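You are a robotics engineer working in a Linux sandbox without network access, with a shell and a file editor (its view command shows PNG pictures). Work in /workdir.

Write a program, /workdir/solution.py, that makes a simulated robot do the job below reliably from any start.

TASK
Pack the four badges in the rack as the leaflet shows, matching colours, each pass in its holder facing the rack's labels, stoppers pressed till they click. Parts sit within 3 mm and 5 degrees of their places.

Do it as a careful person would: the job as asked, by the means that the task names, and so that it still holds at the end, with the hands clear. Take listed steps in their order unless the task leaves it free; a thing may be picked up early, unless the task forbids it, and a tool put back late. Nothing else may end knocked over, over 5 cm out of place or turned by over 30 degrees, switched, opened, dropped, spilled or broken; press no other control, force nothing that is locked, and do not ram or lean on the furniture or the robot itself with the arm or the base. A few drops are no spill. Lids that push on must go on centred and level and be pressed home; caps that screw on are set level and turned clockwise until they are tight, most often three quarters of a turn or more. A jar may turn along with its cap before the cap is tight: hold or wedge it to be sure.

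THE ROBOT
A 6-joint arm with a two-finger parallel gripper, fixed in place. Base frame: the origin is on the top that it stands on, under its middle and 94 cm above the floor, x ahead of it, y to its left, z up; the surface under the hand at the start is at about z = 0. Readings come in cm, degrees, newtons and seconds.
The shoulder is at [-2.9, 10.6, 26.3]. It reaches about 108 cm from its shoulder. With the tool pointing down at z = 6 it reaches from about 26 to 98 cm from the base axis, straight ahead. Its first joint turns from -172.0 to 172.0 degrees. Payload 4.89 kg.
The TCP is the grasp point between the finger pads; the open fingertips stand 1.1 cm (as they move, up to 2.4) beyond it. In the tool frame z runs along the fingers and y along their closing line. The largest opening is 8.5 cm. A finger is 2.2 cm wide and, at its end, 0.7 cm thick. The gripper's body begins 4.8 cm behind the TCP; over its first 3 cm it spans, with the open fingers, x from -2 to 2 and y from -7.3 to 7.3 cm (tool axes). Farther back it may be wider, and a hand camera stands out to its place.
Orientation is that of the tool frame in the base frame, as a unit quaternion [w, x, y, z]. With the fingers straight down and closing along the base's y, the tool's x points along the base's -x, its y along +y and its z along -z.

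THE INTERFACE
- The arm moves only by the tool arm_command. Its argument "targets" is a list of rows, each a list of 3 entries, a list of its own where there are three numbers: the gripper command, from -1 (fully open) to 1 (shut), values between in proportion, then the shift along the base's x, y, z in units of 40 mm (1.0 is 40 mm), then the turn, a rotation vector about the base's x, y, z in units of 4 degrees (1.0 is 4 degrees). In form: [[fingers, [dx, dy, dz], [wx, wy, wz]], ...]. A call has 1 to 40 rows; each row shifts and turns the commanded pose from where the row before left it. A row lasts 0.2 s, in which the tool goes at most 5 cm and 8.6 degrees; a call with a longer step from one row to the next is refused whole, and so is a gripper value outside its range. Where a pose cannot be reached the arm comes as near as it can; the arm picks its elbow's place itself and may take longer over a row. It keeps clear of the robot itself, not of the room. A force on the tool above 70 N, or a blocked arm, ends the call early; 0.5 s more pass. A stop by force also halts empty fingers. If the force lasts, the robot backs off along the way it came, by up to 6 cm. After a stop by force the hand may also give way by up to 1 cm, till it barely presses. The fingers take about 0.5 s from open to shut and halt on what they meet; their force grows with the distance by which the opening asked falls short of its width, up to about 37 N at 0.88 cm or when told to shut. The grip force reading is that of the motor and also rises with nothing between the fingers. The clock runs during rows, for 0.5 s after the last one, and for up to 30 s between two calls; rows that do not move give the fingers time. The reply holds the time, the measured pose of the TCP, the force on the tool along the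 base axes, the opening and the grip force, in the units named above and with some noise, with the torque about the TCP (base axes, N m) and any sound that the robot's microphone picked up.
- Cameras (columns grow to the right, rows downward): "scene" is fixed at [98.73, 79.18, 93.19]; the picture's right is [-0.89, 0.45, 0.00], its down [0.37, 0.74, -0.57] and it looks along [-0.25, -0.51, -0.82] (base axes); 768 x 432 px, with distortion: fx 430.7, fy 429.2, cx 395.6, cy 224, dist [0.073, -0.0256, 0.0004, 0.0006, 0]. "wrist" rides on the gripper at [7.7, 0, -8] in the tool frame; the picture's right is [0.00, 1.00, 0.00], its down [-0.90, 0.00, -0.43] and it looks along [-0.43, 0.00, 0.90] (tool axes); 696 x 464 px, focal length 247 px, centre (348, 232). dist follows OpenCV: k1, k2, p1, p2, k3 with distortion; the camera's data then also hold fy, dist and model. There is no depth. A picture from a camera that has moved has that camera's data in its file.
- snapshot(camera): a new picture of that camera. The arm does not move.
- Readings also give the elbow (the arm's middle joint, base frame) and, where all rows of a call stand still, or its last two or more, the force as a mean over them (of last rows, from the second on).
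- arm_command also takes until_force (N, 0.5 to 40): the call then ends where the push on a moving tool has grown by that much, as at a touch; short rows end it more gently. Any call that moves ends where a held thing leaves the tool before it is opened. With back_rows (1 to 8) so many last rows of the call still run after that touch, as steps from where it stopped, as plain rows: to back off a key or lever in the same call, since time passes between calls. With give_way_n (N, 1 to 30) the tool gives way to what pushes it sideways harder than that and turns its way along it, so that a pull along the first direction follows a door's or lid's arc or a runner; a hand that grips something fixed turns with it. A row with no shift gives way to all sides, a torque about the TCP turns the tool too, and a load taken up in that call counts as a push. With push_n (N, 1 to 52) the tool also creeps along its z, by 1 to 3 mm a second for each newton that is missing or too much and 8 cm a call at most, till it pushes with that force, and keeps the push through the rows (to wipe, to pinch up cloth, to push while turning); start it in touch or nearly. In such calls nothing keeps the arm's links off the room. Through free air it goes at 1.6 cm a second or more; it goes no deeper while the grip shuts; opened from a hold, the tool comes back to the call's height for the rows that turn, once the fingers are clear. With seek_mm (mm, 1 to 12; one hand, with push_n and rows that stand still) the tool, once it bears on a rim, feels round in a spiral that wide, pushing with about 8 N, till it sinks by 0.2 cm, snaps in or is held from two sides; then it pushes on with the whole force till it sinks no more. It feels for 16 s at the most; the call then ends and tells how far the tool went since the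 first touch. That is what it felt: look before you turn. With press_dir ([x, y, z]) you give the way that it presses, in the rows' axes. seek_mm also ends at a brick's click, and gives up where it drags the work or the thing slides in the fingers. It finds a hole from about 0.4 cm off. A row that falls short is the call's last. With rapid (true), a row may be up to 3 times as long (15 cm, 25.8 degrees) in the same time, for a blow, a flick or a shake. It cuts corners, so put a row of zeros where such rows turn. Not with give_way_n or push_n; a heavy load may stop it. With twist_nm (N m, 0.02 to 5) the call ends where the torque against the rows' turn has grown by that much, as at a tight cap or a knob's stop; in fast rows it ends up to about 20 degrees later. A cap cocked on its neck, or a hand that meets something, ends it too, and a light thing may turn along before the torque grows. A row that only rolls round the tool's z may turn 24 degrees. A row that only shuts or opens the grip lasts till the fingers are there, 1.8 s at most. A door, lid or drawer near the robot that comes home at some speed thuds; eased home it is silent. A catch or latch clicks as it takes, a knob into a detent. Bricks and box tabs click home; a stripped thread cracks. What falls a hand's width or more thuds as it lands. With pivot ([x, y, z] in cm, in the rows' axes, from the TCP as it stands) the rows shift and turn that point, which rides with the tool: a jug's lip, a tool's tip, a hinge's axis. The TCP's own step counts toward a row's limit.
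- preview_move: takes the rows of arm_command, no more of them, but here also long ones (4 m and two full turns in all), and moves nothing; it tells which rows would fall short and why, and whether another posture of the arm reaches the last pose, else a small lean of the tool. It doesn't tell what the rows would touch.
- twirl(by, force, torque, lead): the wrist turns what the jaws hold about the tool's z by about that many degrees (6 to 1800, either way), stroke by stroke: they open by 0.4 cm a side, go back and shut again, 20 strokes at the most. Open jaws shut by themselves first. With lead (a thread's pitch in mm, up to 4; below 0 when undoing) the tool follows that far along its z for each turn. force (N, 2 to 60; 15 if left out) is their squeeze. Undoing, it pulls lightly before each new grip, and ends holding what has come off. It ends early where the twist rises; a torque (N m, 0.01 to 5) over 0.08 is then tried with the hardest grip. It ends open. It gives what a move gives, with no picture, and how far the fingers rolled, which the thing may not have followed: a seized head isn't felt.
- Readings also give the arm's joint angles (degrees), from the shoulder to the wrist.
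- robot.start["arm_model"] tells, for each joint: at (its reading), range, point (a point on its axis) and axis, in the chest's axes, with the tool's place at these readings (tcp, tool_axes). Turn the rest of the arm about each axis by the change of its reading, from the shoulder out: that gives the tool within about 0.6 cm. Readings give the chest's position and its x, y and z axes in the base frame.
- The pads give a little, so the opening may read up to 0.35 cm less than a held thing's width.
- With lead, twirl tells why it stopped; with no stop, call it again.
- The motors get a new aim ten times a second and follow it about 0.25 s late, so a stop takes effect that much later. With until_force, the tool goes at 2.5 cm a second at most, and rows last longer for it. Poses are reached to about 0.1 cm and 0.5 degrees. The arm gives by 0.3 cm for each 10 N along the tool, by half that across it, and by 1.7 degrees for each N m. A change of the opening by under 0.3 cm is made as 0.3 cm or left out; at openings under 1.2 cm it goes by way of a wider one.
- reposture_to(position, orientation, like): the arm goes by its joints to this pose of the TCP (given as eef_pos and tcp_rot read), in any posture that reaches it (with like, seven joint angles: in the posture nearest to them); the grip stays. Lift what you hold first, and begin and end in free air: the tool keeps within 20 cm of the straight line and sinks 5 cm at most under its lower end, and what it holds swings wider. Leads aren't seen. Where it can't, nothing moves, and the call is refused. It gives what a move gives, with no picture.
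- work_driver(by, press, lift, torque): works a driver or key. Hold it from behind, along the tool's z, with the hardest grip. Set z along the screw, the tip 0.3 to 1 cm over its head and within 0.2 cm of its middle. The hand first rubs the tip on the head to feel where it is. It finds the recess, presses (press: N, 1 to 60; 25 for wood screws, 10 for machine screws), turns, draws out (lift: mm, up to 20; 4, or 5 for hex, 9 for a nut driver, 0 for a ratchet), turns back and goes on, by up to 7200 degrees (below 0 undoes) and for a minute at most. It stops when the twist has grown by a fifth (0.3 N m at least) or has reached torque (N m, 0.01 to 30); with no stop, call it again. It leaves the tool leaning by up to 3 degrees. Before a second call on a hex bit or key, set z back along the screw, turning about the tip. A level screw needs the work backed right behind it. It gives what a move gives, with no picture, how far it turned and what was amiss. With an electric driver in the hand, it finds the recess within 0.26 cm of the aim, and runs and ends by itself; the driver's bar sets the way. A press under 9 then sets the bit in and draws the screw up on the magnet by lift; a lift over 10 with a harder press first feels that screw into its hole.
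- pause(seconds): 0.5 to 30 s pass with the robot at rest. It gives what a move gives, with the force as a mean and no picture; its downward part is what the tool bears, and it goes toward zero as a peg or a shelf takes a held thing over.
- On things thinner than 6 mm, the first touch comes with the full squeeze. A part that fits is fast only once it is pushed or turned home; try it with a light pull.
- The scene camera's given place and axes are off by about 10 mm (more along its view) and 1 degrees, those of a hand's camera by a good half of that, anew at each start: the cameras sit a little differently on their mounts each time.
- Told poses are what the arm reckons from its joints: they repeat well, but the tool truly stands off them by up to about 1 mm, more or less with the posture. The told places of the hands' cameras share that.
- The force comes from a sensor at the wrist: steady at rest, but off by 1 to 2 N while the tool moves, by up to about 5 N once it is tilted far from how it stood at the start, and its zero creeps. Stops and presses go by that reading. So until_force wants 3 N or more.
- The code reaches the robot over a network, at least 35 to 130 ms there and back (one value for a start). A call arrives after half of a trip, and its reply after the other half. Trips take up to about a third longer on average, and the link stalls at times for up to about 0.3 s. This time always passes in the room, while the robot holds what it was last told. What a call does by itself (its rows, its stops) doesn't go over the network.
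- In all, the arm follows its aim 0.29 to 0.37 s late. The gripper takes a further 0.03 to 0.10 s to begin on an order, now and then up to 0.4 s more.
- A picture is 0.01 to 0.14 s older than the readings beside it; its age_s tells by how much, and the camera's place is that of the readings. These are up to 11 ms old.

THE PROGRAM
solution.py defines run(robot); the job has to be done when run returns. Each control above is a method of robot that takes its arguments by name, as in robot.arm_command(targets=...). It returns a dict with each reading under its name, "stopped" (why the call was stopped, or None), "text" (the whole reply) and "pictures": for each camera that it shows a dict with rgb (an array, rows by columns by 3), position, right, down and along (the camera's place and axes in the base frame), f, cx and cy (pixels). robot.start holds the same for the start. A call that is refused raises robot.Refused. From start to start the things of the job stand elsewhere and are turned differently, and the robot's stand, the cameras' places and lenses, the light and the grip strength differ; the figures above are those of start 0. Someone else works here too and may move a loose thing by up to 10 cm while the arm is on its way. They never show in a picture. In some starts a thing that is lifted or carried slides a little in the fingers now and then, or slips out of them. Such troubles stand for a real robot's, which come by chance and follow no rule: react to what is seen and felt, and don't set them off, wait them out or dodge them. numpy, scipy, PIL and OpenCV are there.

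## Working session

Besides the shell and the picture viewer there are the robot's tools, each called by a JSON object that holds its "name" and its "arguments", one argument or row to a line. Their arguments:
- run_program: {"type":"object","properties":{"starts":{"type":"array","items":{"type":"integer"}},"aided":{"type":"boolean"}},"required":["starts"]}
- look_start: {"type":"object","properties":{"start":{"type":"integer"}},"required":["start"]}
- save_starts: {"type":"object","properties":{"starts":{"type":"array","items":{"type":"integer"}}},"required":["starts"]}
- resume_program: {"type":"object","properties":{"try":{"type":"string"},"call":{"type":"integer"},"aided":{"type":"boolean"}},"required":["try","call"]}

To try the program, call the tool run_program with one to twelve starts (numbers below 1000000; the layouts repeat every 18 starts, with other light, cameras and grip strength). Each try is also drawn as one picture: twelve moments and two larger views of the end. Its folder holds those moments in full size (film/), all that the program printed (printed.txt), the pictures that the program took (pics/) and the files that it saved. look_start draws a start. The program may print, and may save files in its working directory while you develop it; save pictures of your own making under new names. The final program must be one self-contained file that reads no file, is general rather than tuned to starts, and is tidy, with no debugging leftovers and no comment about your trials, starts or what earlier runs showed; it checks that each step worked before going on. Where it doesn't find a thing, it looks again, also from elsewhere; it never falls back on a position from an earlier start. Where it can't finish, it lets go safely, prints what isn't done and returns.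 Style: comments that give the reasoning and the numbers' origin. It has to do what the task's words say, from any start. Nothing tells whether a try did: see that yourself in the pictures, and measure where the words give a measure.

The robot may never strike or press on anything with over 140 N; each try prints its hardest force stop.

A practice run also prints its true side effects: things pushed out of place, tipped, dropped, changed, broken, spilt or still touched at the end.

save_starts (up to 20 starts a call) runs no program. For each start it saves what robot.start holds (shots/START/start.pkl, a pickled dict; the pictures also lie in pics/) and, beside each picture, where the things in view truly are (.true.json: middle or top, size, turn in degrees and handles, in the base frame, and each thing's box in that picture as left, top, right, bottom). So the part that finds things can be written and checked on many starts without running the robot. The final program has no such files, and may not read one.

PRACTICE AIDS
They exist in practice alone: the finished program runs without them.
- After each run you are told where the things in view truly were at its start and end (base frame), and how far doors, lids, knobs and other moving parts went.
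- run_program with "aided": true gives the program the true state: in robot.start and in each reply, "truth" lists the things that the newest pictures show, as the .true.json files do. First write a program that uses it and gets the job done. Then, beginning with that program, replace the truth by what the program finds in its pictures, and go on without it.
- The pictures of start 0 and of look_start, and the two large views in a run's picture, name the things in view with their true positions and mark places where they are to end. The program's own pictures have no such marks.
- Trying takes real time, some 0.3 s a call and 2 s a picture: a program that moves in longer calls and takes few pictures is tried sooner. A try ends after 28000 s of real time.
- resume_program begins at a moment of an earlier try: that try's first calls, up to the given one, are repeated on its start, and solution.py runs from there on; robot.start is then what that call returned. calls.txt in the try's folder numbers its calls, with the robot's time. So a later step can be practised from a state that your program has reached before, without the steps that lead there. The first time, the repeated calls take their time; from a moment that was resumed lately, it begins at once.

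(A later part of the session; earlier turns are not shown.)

```bash
cd /workdir; cat src/f_kit.py
```

```text
# ------------------------------------------------------------------------- finding the kit

# log(red / green), log(blue / green) and log lightness against the table, as the wrist camera shows them.
COLOURS = {"orange": (0.55, -0.8, -0.95), "black": (0.12, -0.15, -1.35),
           "blue": (-0.25, 0.35, -0.95), "green": (-0.25, -0.4, -1.0)}
# For each coloured kind: the patch that shows its colour, lines that cross a mark on one face only,
# and the spread along them that parts the marked face from the plain one (below 0: the back is marked).
# A pass's front goes from white to its band (over 0.2 against under 0.07); a holder's back has a clip
# (over 0.11 against under 0.06).
MARKS = {PASS: (patch(2.0, 0.1, 7.0, 7.9), patch(1.8, 0.1, 4.7, 7.7).swapaxes(0, 1), 0.14),
         BUNDLE: (patch(2.8, 0.6, 3.2, 4.8), patch(1.4, 0.2, 6.6, 8.6), -0.08)}


def hue(tints):
    """One colour from several views of a patch, in the terms of COLOURS."""
    red, green, blue = np.average([colour for _, colour in tints], 0, [weight for weight, _ in tints])
    return np.array([red - green, blue - green, (red + green + blue) / 3])


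def name_colours(hues, names):
    """Gives each hue another of the names; None unless one way of doing so is clearly the best."""
    ways = sorted((np.sum(np.subtract(hues, [COLOURS[name] for name in way]) ** 2), way)
                  for way in itertools.permutations(names))
    # Swapping even the two closest of the four colours adds over 0.5.
    return ways[0][1] if len(ways) == 1 or ways[1][0] - ways[0][0] > 0.3 else None


def part_tints(views, kind, pose, hiders):
    """The tints of a part's coloured patch, on both of its faces."""
    return [t for side in (0, 180) for t in tint(views, pose @ turn(z=side), MARKS[kind][0], (0, 1, 0), hiders)]


def facing(views, kind, pose, hiders):
    """Above 0 if a part's front is where the pose has it, below if its back is; a close look counts about 1."""
    _, lines, limit = MARKS[kind]
    return sum(weight * front * np.sign(limit) * np.clip(2 * np.log(spread / abs(limit)), -1, 1) for front in (1, -1)
               for weight, spread in pattern(views, pose @ turn(z=90 - 90 * front), lines, hiders))


def likeness(views, kind, colour, pose, hiders):
    """How much the colours at a pose look like those of the part, 0 to 1."""
    if kind in MARKS:
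        tints = part_tints(views, kind, pose, hiders)
        # Turned up to the lamp, a colour looks up to twice as strong.
        errors = [min(np.sum((hue([t]) - np.multiply(COLOURS[colour], (k, k, 1))) ** 2) for k in (1, 1.5, 2))
                  for t in tints]
        return np.exp(-np.array(errors)).sum() / max(len(tints), 2)
    if kind is STOPPER:                 # white, whichever side is up
        tints = tint(views, pose, filled([block(0, 0, 3.5, 0.2, 1, 1)], 0.4), pose[2, :3], hiders)
        return 1 if tints and np.abs(hue(tints)[:2]).max() < 0.2 else 0.3
    # A sleeve's floor is bluer than its open mouth, by 0.1 or more.
    ends = [[t for side in (UP, -UP) for t in tint(views, pose, filled([block(0, 0, 3, 0.4, z, z)], 0.4), side, hiders)]
            for z in (0.1, 11.5)]
    return 0.8 if not all(ends) or (hue(ends[0]) - hue(ends[1])) @ (-1, 1, 0) < 0 else 1


class Stray:
    """A part that has fallen; its pose is None as long as it has not been found."""

    def __init__(self, kind, colour):
        self.kind, self.colour, self.pose = kind, colour, None
        self.spot = None                # where it was lost or last seen
        self.fresh = False              # whether it has just been seen, so that its pose can be trusted
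        self.searches = 0               # how often it was sought again, with nothing else left to do


class Stand:
    """A stand, and the parts still in it as {slot: (colour, turn of the part's front)}."""

    def __init__(self, kind, pose):
        self.kind, self.pose = kind, pose
        self.parts = {slot: (None, 0) for slot in kind.slots}
        self.studied = False
        self.home = None                # where it stood before it was pulled nearer

    def part(self, slot):
        return self.pose @ shift(*slot, 1.0) @ turn(z=self.parts[slot][1])


class Kit:
    """What is known of the things on the table, and the looks that find it out."""

    def __init__(self, arm):
        self.arm, self.rack, self.leaflet = arm, None, None
        self.stands, self.stoppers, self.strays = {}, [], []
        self.explored = False
        self.labels = []                # each pocket's colour
        self.packed = [0] * 4           # how many of the four steps are done at each pocket

    def things(self, *without, sight=False):
        """All known things but the named ones, as (pose, blocks) that bar the arm or else the sight."""
        # The arm keeps off the rack and the stands as wholes, unless a fallen part may lie between their walls.
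        things, fine = {}, sight or self.strays
        if self.rack is not None:
            things["rack"] = self.rack, RACK.blocks if fine else [RACK.blocks[0], block(0, 0, 20.5, 1.75, 0, 4)]
            things.update({k: (self.rack, [self.badge(k)]) for k in range(4) if self.packed[k]})
        if self.leaflet is not None:
            things["board"] = self.leaflet @ LEAFLET_LEAN, [block(0, -0.25, 21.8, 0.25, 0, 29.9)]
            things["prop"] = self.leaflet, [block(0, -10, 15, 10, 0, 1), block(0, -13, 11, 6, 0, 9)]
        for kind, stand in self.stands.items():
            things[kind] = stand.pose, kind.stand.blocks if fine else [block(0, 0, *kind.base, 0, kind.top)]
            half_x, half_y, height = kind.size
            for slot in stand.parts:
                things[kind, slot] = stand.part(slot), kind.opaque if sight else [block(0, 0, half_x, half_y + 0.4, 0, height)]
        for k, pose in enumerate(self.stoppers):
            things[STOPPER, k] = pose, [STOPPER.body]
        for stray in self.strays:
            if stray.pose is not None:
                things[stray] = stray.pose, stray.kind.opaque if sight else [stray.kind.body]
        return [thing for name, thing in things.items() if name not in without]

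    def room(self, *without):
        return Room(self.things(*without))

    def hiders(self, *without):
        return self.things(*without, sight=True)

    def stand_hiders(self, stand):
        """What would hide a stand at a pose: the other things, and the parts that move with it."""
        kind = stand.kind
        others = self.hiders(kind, *((kind, slot) for slot in stand.parts))
        return lambda pose: others + [(pose @ shift(*slot, 1.0), kind.opaque) for slot in stand.parts]

    def rack_hiders(self, held):
        others = self.hiders("rack", *range(4)) + held
        return lambda pose: others + [(pose, [self.badge(k) for k in range(4) if self.packed[k]])]

    def badge(self, k):
        return block(POCKET_X[k], 0, *SLEEVE.size[:2], 0, RIM + 1.2 * (self.packed[k] > 3))

    def on_table(self, points):
        """Whether the points lie among the things, or up to 6 cm beyond them: the table's edges are not known."""
        corners = [apply(pose, corners_of(*b)) for pose, blocks in self.things("board") for b in blocks]
        hull = cv2.convexHull(np.vstack(corners + [np.zeros((1, 3))])[:, :2].astype(np.float32))
        return all(cv2.pointPolygonTest(hull, p[:2].tolist(), True) > -6 for p in points)

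    def free_places(self, near, half_x, half_y, *without):
        """Places on the table, the nearest first, with a patch of this size and 2 cm more clear round them."""
        room, patch_points = self.room(*without), filled([block(0, 0, half_x, half_y, 3, 3)], 2)
        spots = [apply(self.rack, (x, y, 0)) for x in range(-40, 41, 4) for y in range(-40, 21, 4)]
        for spot in sorted(spots, key=lambda spot: np.linalg.norm(spot - near[:3, 3])):
            for yaw in range(0, 360, 45):
                place = flat(*spot[:2], yaw_of(near) + yaw)
                around = apply(place, patch_points)
                if room.distance(around).min() > 2.9 and self.on_table(around):
                    yield place

    def handy_places(self, stray, half_x, half_y):
        """Free places for a stray, beginning in its direction at the middle of the arm's reach."""
        spot = SHOULDER[:2] + 65 * unit(stray.pose[:2, 3] - SHOULDER[:2])
        return self.free_places(flat(*spot, 0), half_x, half_y, stray)

    def look_at(self, point, azimuth, slant, distance=28, span=(0, 0, 0)):
        """A view of the point from about this side and slant, as a list; empty if the arm can't get it.

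        It also takes in the places that lie span to either side of the point.
        """
        arm, room = self.arm, self.room()
        outward = np.degrees(np.arctan2(point[1], point[0] - SHOULDER[0]))
        leans = sorted(itertools.product((0, -20, 20, -40, -60), (0, -25, 25)), key=np.linalg.norm)
        for aside, extra in itertools.product((0, -20, 20, -40, 40), (0, 8)):
            eye = point + apply(turn(z=azimuth + aside) @ turn(y=slant), UP * (distance + extra))
            for ahead, across in leans:
                tools = [turn(z=outward) @ turn(across, ahead) @ turn(z=yaw) @ DOWN for yaw in range(0, 360, 20)]
                for tool in sorted(tools, key=lambda tool: gap(tool, arm.pose)[1]):
                    tool[:3, 3] = eye - apply(tool, arm.mount.true[:3, 3])
                    x, y, z = apply(inv(tool @ arm.mount.true), point + np.outer((0, -1, 1), span)).T
                    # The point has to show above the fingers, with room round it.
                    if (abs(x[0]) < 0.7 * z[0] and -0.5 * z[0] < y[0] < -0.22 * z[0] and tool[2, 3] > 15
                            and (abs(x) < 1.3 * z).all() and (abs(y + 0.35 * z) < 0.4 * z).all()
                            and room.admits([tool], 8.5, 2) and arm.route(tool, room)):
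                        arm.travel(tool, room)
                        return [arm.look()]
        return []

    def look_over(self, pose):
        """A view from nearly straight above, leaning to the robot's side."""
        return self.look_at(pose[:3, 3], np.degrees(np.arctan2(-pose[1, 3], -pose[0, 3])), 10, 34)

    def sweep(self, radius, height, azimuths):
        """Views along an arc high over the table, with the pictures' long side pointing outward."""
        arm, room, views = self.arm, self.room(), []
        for azimuth in sorted(azimuths, reverse=bool(azimuth_of(arm.pose) > np.mean(azimuths))):
            tool = flat(*SHOULDER[:2], azimuth) @ shift(radius, 0, height) @ turn(z=-90) @ DOWN
            if room.admits([tool], 8.5, 2) and room.swings([arm.joints[0], inverse(tool)[0]], 1):
                arm.travel(tool, room)
                views.append(arm.look())
        return views

    def survey(self):
        """Views all over the table, from lower down than the first ones."""
        return self.sweep(64, 47, range(-80, 101, 20))     # farther round, the robot's mast is in the way

    def roll_views(self, point, height):
        """Four views from one place over the point.  Only the last joint turns, so that the arm's
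        own error, which changes with its posture, is the same in all of them."""
        room, joints = self.room(), None
        outward = np.degrees(np.arctan2(point[1], point[0] - SHOULDER[0]))
        rolls = np.array([-135, -45, 45, 135]) * (1 if self.arm.joints[5] < 0 else -1)
        for level in range(height, 45, 3):
            joints = perch(flat(*point[:2], outward) @ DOWN, level)
            tools = [forward([*joints[:5], roll])[0] for roll in rolls] if joints is not None else []
            if tools and all(room.admits([tool], 8.5, 2) for tool in tools):
                return [self.arm.travel(tool, room) or self.arm.look() for tool in tools]
        return []

    def explore(self):
        """Finds the rack, calibrates the camera on it, and finds everything else."""
        arm = self.arm
        if self.rack is None:           # with nothing known, the hand goes straight up, above the 27 cm of the leaflet
            arm.rise(max(45 - arm.pose[2, 3], 0), step=4)
        self.stands, self.stoppers = {}, []
        _TAG[0] = 'survey'  #DBG
        views = []
        # The shoulder could swing into the leaflet, too, so the arm goes no farther right than the rack.
        for azimuth in range(90, -91, -30):
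            views += self.sweep(52, 58, [azimuth])
            score, rack = rough_rack(views)
            if score > 0.8 and azimuth < azimuth_of(rack) + 15:
                break
        if score < 0.55:
            views += self.survey()
            score, rack = rough_rack(views)
        if score < 0.55:
            raise Trouble("the rack was not found")
        _TAG[0] = 'high'  #DBG
        high = self.roll_views(rack[:3, 3], 32)
        views += high
        fit = calibrate(views, rack, 4)
        self.rack = fit.pose
        log('high calibration', xyy(self.rack), fit.support, arm.mount.true[:3, 3])  #DBG
        if fit.support < SURE:
            raise Trouble("the views of the rack do not agree")
        self.find_leaflet(views)
        _TAG[0] = 'survey'  #DBG
        views += self.sweep(52, 58, [azimuth - 30, azimuth - 60])
        if not self.read_labels(views):
            for side, x in itertools.product((-90, 90), (-10, 10)):
                views += self.look_at(apply(self.rack, (x, 0, 0)), yaw_of(self.rack) + side, 20, 40)
            if not self.read_labels(views):
                raise Trouble("the rack's labels could not be read")
        for kind in (SLEEVE, BUNDLE, PASS):
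            if not self.find_stand(kind, views, self.rack, 60):
                views += self.survey()
                if not self.find_stand(kind, views, self.rack, 90):
                    raise Trouble(f"the stand of the {kind.name}s was not found")
        # The inserts need the camera right to 0.05 cm at close range, so it is calibrated again there.
        _TAG[0] = 'low'  #DBG
        ends = sorted((apply(self.rack, (x, 0, 0)) for x in (-7, 7)), key=np.linalg.norm)
        low = self.roll_views(ends[0], 17)
        fit = fit_mount(low + high, self.rack, self.hiders("rack"))
        log('low calibration', xyy(fit.pose), fit.support, arm.mount.true[:3, 3])  #DBG
        if fit.support < 0.65:          # a true fit has over 0.8, a trapped one about 0.5
            raise Trouble("the camera could not be calibrated")
        self.rack = fit.pose
        views += low
        self.leaflet = fit_leaflet(views, self.leaflet).pose
        self.spot_stoppers(views, self.rack, 65)
        self.explored = True
        for pose in self.stoppers: tcheck('stopper', 'stopper', pose, 1.7)  #DBG

    def read_labels(self, views):
        """Turns the rack's frame so that y points to the labels; returns whether their colours were clear."""
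        hiders, sides = self.hiders(), []
        for rack in (self.rack, self.rack @ turn(z=180)):
            tints = [tint(views, rack @ shift(x), filled([block(0, 2.55, 3.6, 0.3, 1.25, 1.25)], 0.3), UP, hiders)
                     + tint(views, rack @ shift(x), patch(3.6, 1.8, 1.9, 3.4), (0, 1, 0), hiders) for x in POCKET_X]
            seen = [hue(t) for t in tints if t]
            sides.append((np.std(seen, 0).sum() if len(seen) > 1 else 0, rack, seen))
        spread, self.rack, seen = max(sides, key=lambda side: side[0])
        log('labels', [round(float(s[0]), 2) for s in sides], np.array(seen))  #DBG
        # Plain wood spreads by 0.15, the labels by about 1.
        self.labels = name_colours(seen, COLOURS) if spread > 0.4 and len(seen) == 4 else None
        return bool(self.labels)

    def find_leaflet(self, views):
        """The leaflet faces the rack from one side, and is found only so that the arm keeps off it."""
        beside = [(apply(self.rack, (0, -32 * side, 0)), 22, yaw_of(self.rack) + 90 - 90 * side + np.arange(-27, 28, 1.5))
                  for side in (1, -1)]
        for regions in (beside, [(self.rack[:3, 3], 70, np.arange(0, 360, 2))]):
            fits = [fit_leaflet(views, pose)
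                    for region in regions for _, pose in search(views, LEAFLET, *region, 5, cell=0.5)]
            # Up to a fifth of the points lie on some edge by chance.
            best = max(fits, key=lambda fit: (fit.support - 0.2) * sum(len(match.points) for match in fit.matches))
            log('leaflet', xyy(best.pose), [round(float(f.support), 2) for f in fits])  #DBG
            if best.support > FOUND:
                self.leaflet = best.pose
                return
        raise Trouble("the leaflet, which the arm has to keep off, was not found")

    def find_stand(self, kind, views, near, radius):
        """Puts a stand at its likeliest place where no other wooden thing is; returns whether there was one."""
        others = Room([(self.rack, [block(0, 0, 21.2, 3.2, 0, 4)])] + [
            (s.pose, [block(0, 0, *k.base, 0, 4)]) for k, s in self.stands.items() if k is not kind])
        for score, pose in search(views, kind.stand, near[:2, 3], radius, range(0, 180, 4), 60, 0.5, wooden=True):
            if score > 0.3 and others.distance(apply(pose, kind.stand.points) * (1, 1, 0) + 2 * UP).min() > -1:
                log('stand', kind.name, xyy(pose), score)  #DBG
                stand = self.stands.setdefault(kind, Stand(kind, pose))
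                stand.pose = pose if (inv(stand.pose) @ pose)[0, 0] > 0 else pose @ turn(z=180)
                return True
        return False

    def study(self, kind):
        """Looks at a stand from both sides for its exact place and its parts' colours and fronts.

        Returns how far it stands from where it was thought to be.
        """
        stand = self.stands[kind]
        _TAG[0] = 'study ' + kind.name  #DBG
        before, views = stand.pose, []
        # 30 degrees sees well over the nearer row.  One view alone can't tell the slots' edges apart.
        for sides, slant, distance in (((-90, 90), 30, 28), ((-90, 90), 12, 34), ((-130, -50, 50, 130), 38, 34)):
            for side in sides:
                views += self.look_at(apply(stand.pose, (0, 0, 5)), yaw_of(stand.pose) + side, slant, distance,
                                      span=9 * stand.pose[:3, 0])
            if len(views) < 2:
                continue
            fit = relocate(views, kind.stand, stand.pose, self.stand_hiders(stand))
            if fit.support < SURE and self.find_stand(kind, views, before, 20):
                fit = locate(views, kind.stand, stand.pose, *NEAR, self.stand_hiders(stand))
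            stand.pose = fit.pose if fit.support > FOUND else before
            log('studied', kind.name, xyy(fit.pose), fit.support, len(views))  #DBG
            unread = kind in MARKS and any(colour is None for colour, _ in stand.parts.values())
            if fit.support > SURE and (not unread or self.read_parts(stand, views)):
                break
        else:
            raise Trouble(f"the {kind.name}s in their stand could not be made out")
        if stand.home is not None and gap(before, stand.pose)[0] > 2:
            stand.home = stand.pose @ inv(before) @ stand.home  # someone else has moved it
        stand.studied = True
        for slot in stand.parts: tcheck(str(stand.parts[slot]), kind.name, stand.part(slot), kind.size[2])  #DBG
        return gap(before, stand.pose)[0]

    def study_rack(self):
        """Looks at the whole rack from two places.  Returns how far it stands from where it was thought to be.

        The hand holds a part and does not turn for this, since a part that hangs askew may swivel in the fingers.
        """
        def shown(tool):
            x, y, z = apply(inv(tool @ arm.mount.true) @ self.rack, RACK.points).T
            return np.mean((abs(x) < 1.2 * z) & (-0.85 * z < y) & (y < 0.45 * z))   # the rest is the gripper's

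        _TAG[0] = 'study rack'  #DBG
        arm, room, views = self.arm, self.room(), []
        axes = shift(*-arm.aim[:3, 3]) @ arm.aim
        for y in (-12, 12, -26, 26, 0):     # the far side may be out of reach
            tools = [shift(*apply(self.rack, (x, y, z))) @ axes for x in range(-40, 41, 4) for z in (30, 36)]
            for tool in sorted(tools, key=lambda tool: gap(tool, arm.pose)[0] / 200 - shown(tool)):
                if len(views) < 2 and shown(tool) > 0.4 and room.admits([tool], 8.5, 2) and arm.route(tool, room):
                    arm.travel(tool, room)
                    views.append(arm.look())
                    break
        fit = relocate(views, RACK, self.rack, self.rack_hiders([]))
        log('! studied rack', xyy(inv(self.rack) @ fit.pose), fit.support, len(views))  #DBG
        if fit.support < FOUND:
            raise Trouble("the rack was not found again")
        moved, self.rack = gap(self.rack, fit.pose)[0], fit.pose
        return moved

    def read_parts(self, stand, views):
        """Finds each part's colour and front.  Returns whether the views showed them well enough."""
        parts = [(views, stand.kind, stand.pose @ shift(*slot, 1.0), self.hiders((stand.kind, slot)))
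                 for slot in stand.parts]
        tints, votes = [part_tints(*part) for part in parts], [facing(*part) for part in parts]
        # A part whose own faces tell little is taken to face as the others in its stand do.
        log('votes', np.array(votes, float))  #DBG
        votes = np.array(votes) + 0.25 * sum(votes)
        wanted = [c for c, done in zip(self.labels, self.packed) if done == STEPS.index(stand.kind)]
        colours = all(tints) and name_colours([hue(t) for t in tints], wanted)
        log('hues', np.array([hue(t) for t in tints if t]), colours, 'votes', votes)  #DBG
        if not colours or np.abs(votes).min() < 0.4:
            return False
        for slot, colour, vote in zip(list(stand.parts), colours, votes):
            stand.parts[slot] = colour, 0 if vote > 0 else 180
        return True

    def spot_stoppers(self, views, near, radius):
        """Adds the stoppers within the radius that are not known yet, the surest first."""
        hiders, taken = self.hiders(), self.room()
        top = filled([block(0, 0, 3.6, 0.6, 1.7, 1.7)], 0.6)
        found = []
        for score, pose in search(views, STOPPER_HEAD, near[:2, 3], radius, range(0, 180, 5), 30, 0.35, hiders=hiders):
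            fit = Fit(views, STOPPER_HEAD, pose, hiders=hiders)
            tints = tint(views, fit.pose, top, UP, hiders)
            if fit.support > 0.4: log('  stopper?', xyy(fit.pose), score, fit.support, hue(tints) if tints else None)  #DBG
            if tints and fit.support > SURE and taken.distance(apply(fit.pose, top)).min() > 0:
                # A stopper's top is white.  It is darker than the table only in a shadow, and then has to fit
                # all the better: true ones reach 1.25 to 1.9 by this measure, other edges up to 1.2.
                merit = score + fit.support + min(hue(tints)[2], 0)
                if merit > 1.22 and np.abs(hue(tints)[:2]).max() < 0.2:
                    found.append((merit, fit.pose))
        for _, pose in sorted(found, key=lambda f: -f[0]):
            if (len(self.stoppers) < sum(done < 4 for done in self.packed)
                    and self.room().distance(apply(pose, top)).min() > 0):
                self.stoppers.append(pose)

    def refind_stopper(self, near, radius):
        """Looks for a stopper that has been moved; if none lies there as it should, it may have tipped over."""
        known = len(self.stoppers)
        self.spot_stoppers(self.look_over(near), near, radius)
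        if len(self.stoppers) == known:
            self.strays.append(Stray(STOPPER, None))
            self.track_down(self.strays[-1], near[:3, 3])

    def seek_stoppers(self):
        """Looks for a missing stopper: from high up again, then more closely all round the rack."""
        _TAG[0] = 'seek'  #DBG
        self.spot_stoppers(self.survey(), self.rack, 75)
        for y, x in itertools.product((-20, 10), (0, 30, -30, 55, -55)):
            if not self.stoppers:
                spot = self.rack @ shift(x, y)
                self.spot_stoppers(self.look_over(spot), spot, 24)
        if not self.stoppers:
            raise Trouble("a stopper was not found")

    def look_round(self, point, count, slant, distance):
        return [view for azimuth in range(slant, slant + 360, 360 // count)
                for view in self.look_at(point, azimuth, slant, distance)]

    def back_in_stand(self, stray, views):
        """Whether a stray stands straight in a slot of its stand; if so it counts as the stand's again."""
        kind, stand, hiders = stray.kind, self.stands[stray.kind], self.hiders(stray)
        for slot in set(kind.slots) - set(stand.parts):
            pose = stand.pose @ shift(*slot, 1.0)
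            support = Fit(views, FALLEN[kind], pose, (0.02, 0.02, 0.02, 0.3, 0.05, 0.05), hiders=hiders).support
            vote = facing(views, kind, pose, hiders) if kind in MARKS else 1
            log('  in slot?', slot, round(support, 2), vote, likeness(views, kind, stray.colour, pose, hiders))  #DBG
            if support > FOUND and abs(vote) > 0.2 and likeness(views, kind, stray.colour, pose, hiders) > 0.4:
                stand.parts[slot] = stray.colour, 0 if vote > 0 else 180
                self.strays.remove(stray)
                return True
        return False

    def track_down(self, stray, spot):
        """Looks for a stray round a spot, and then round its likeliest place until closer looks bear that out."""
        def credit(pose):
            as_expected = expected is not None and gap(pose, expected)[0] < 1.5
            return likeness(views, kind, stray.colour, pose, hiders) * (1.5 if as_expected else 1)

        def best(guesses, centre, radius):
            guesses = guesses + guess_fallen(views, kind, things, centre, radius)
            if kind is SLEEVE:          # upright on the table, it is too faint to show single edges
                guesses += [pose for _, pose in search(views, FALLEN[kind], centre, radius, range(0, 180, 5), 20, 0.35)
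                            if Room(things).distance(apply(pose, FALLEN[kind].points + UP)).min() > 0][:5]
            merit, pose = fit_fallen(views, kind, guesses, Room(things), hiders, credit)  #DBG
            if pose is not None: log('! tracked', len(views), round(merit, 2), apply(pose, (0, 0, kind.size[2] / 2)), 'z', pose[:3, 2], 'y', pose[:3, 1]); tcheck('tracked', kind.name, pose, kind.size[2])  #DBG
            return merit, pose  #DBG
            return fit_fallen(views, kind, guesses, Room(things), hiders, credit)

        kind, expected, things, hiders = stray.kind, stray.pose, self.things(stray), self.hiders(stray)
        stray.spot, stray.pose, stray.fresh = np.r_[spot[:2], 3], None, False
        _TAG[0] = 'track ' + kind.name  #DBG
        views = self.look_round(stray.spot, 6, 22, 36)
        if kind in self.stands and self.back_in_stand(stray, views):
            return
        # True fits score 0.25 to 0.75, and false ones up to 0.38.
        merit, pose = best([] if expected is None else [expected @ turn(x=a) for a in range(-27, 28, 9)], stray.spot, 28)
        if merit < 0.38:
            views += self.survey()
            merit, pose = best([] if pose is None else [pose], stray.spot, 50)
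        for slant in (30, 14, 38):
            if merit < 0.15:
                break
            stray.pose, before = pose, apply(pose, (0, 0, kind.size[2] / 2))
            views = views[-7:] + self.look_round(before, 4, slant, 26)
            merit, pose = best([pose, pose @ upended(kind)], before, 12)
            middle = apply(pose, (0, 0, kind.size[2] / 2))
            vote = facing(views, kind, pose, hiders) if kind in MARKS else 1
            if merit > 0.2 and np.linalg.norm(middle - before) < 1 and abs(vote) > 0.4:
                pose = resting_stopper(views, pose, hiders) if kind is STOPPER else pose
                log('! tracked 0 0 [0,0,0] z', pose[:3, 2]); tcheck('tracked', kind.name, pose, kind.size[2])  #DBG
                foot = lowest(kind, pose)       # whatever reaches down to the table rests on it
                stray.pose = raised(pose, -foot * (foot < 0.4)) @ turn(z=0 if vote > 0 else 180)
                stray.spot, stray.fresh = middle, True
                return
        stray.pose = None
```

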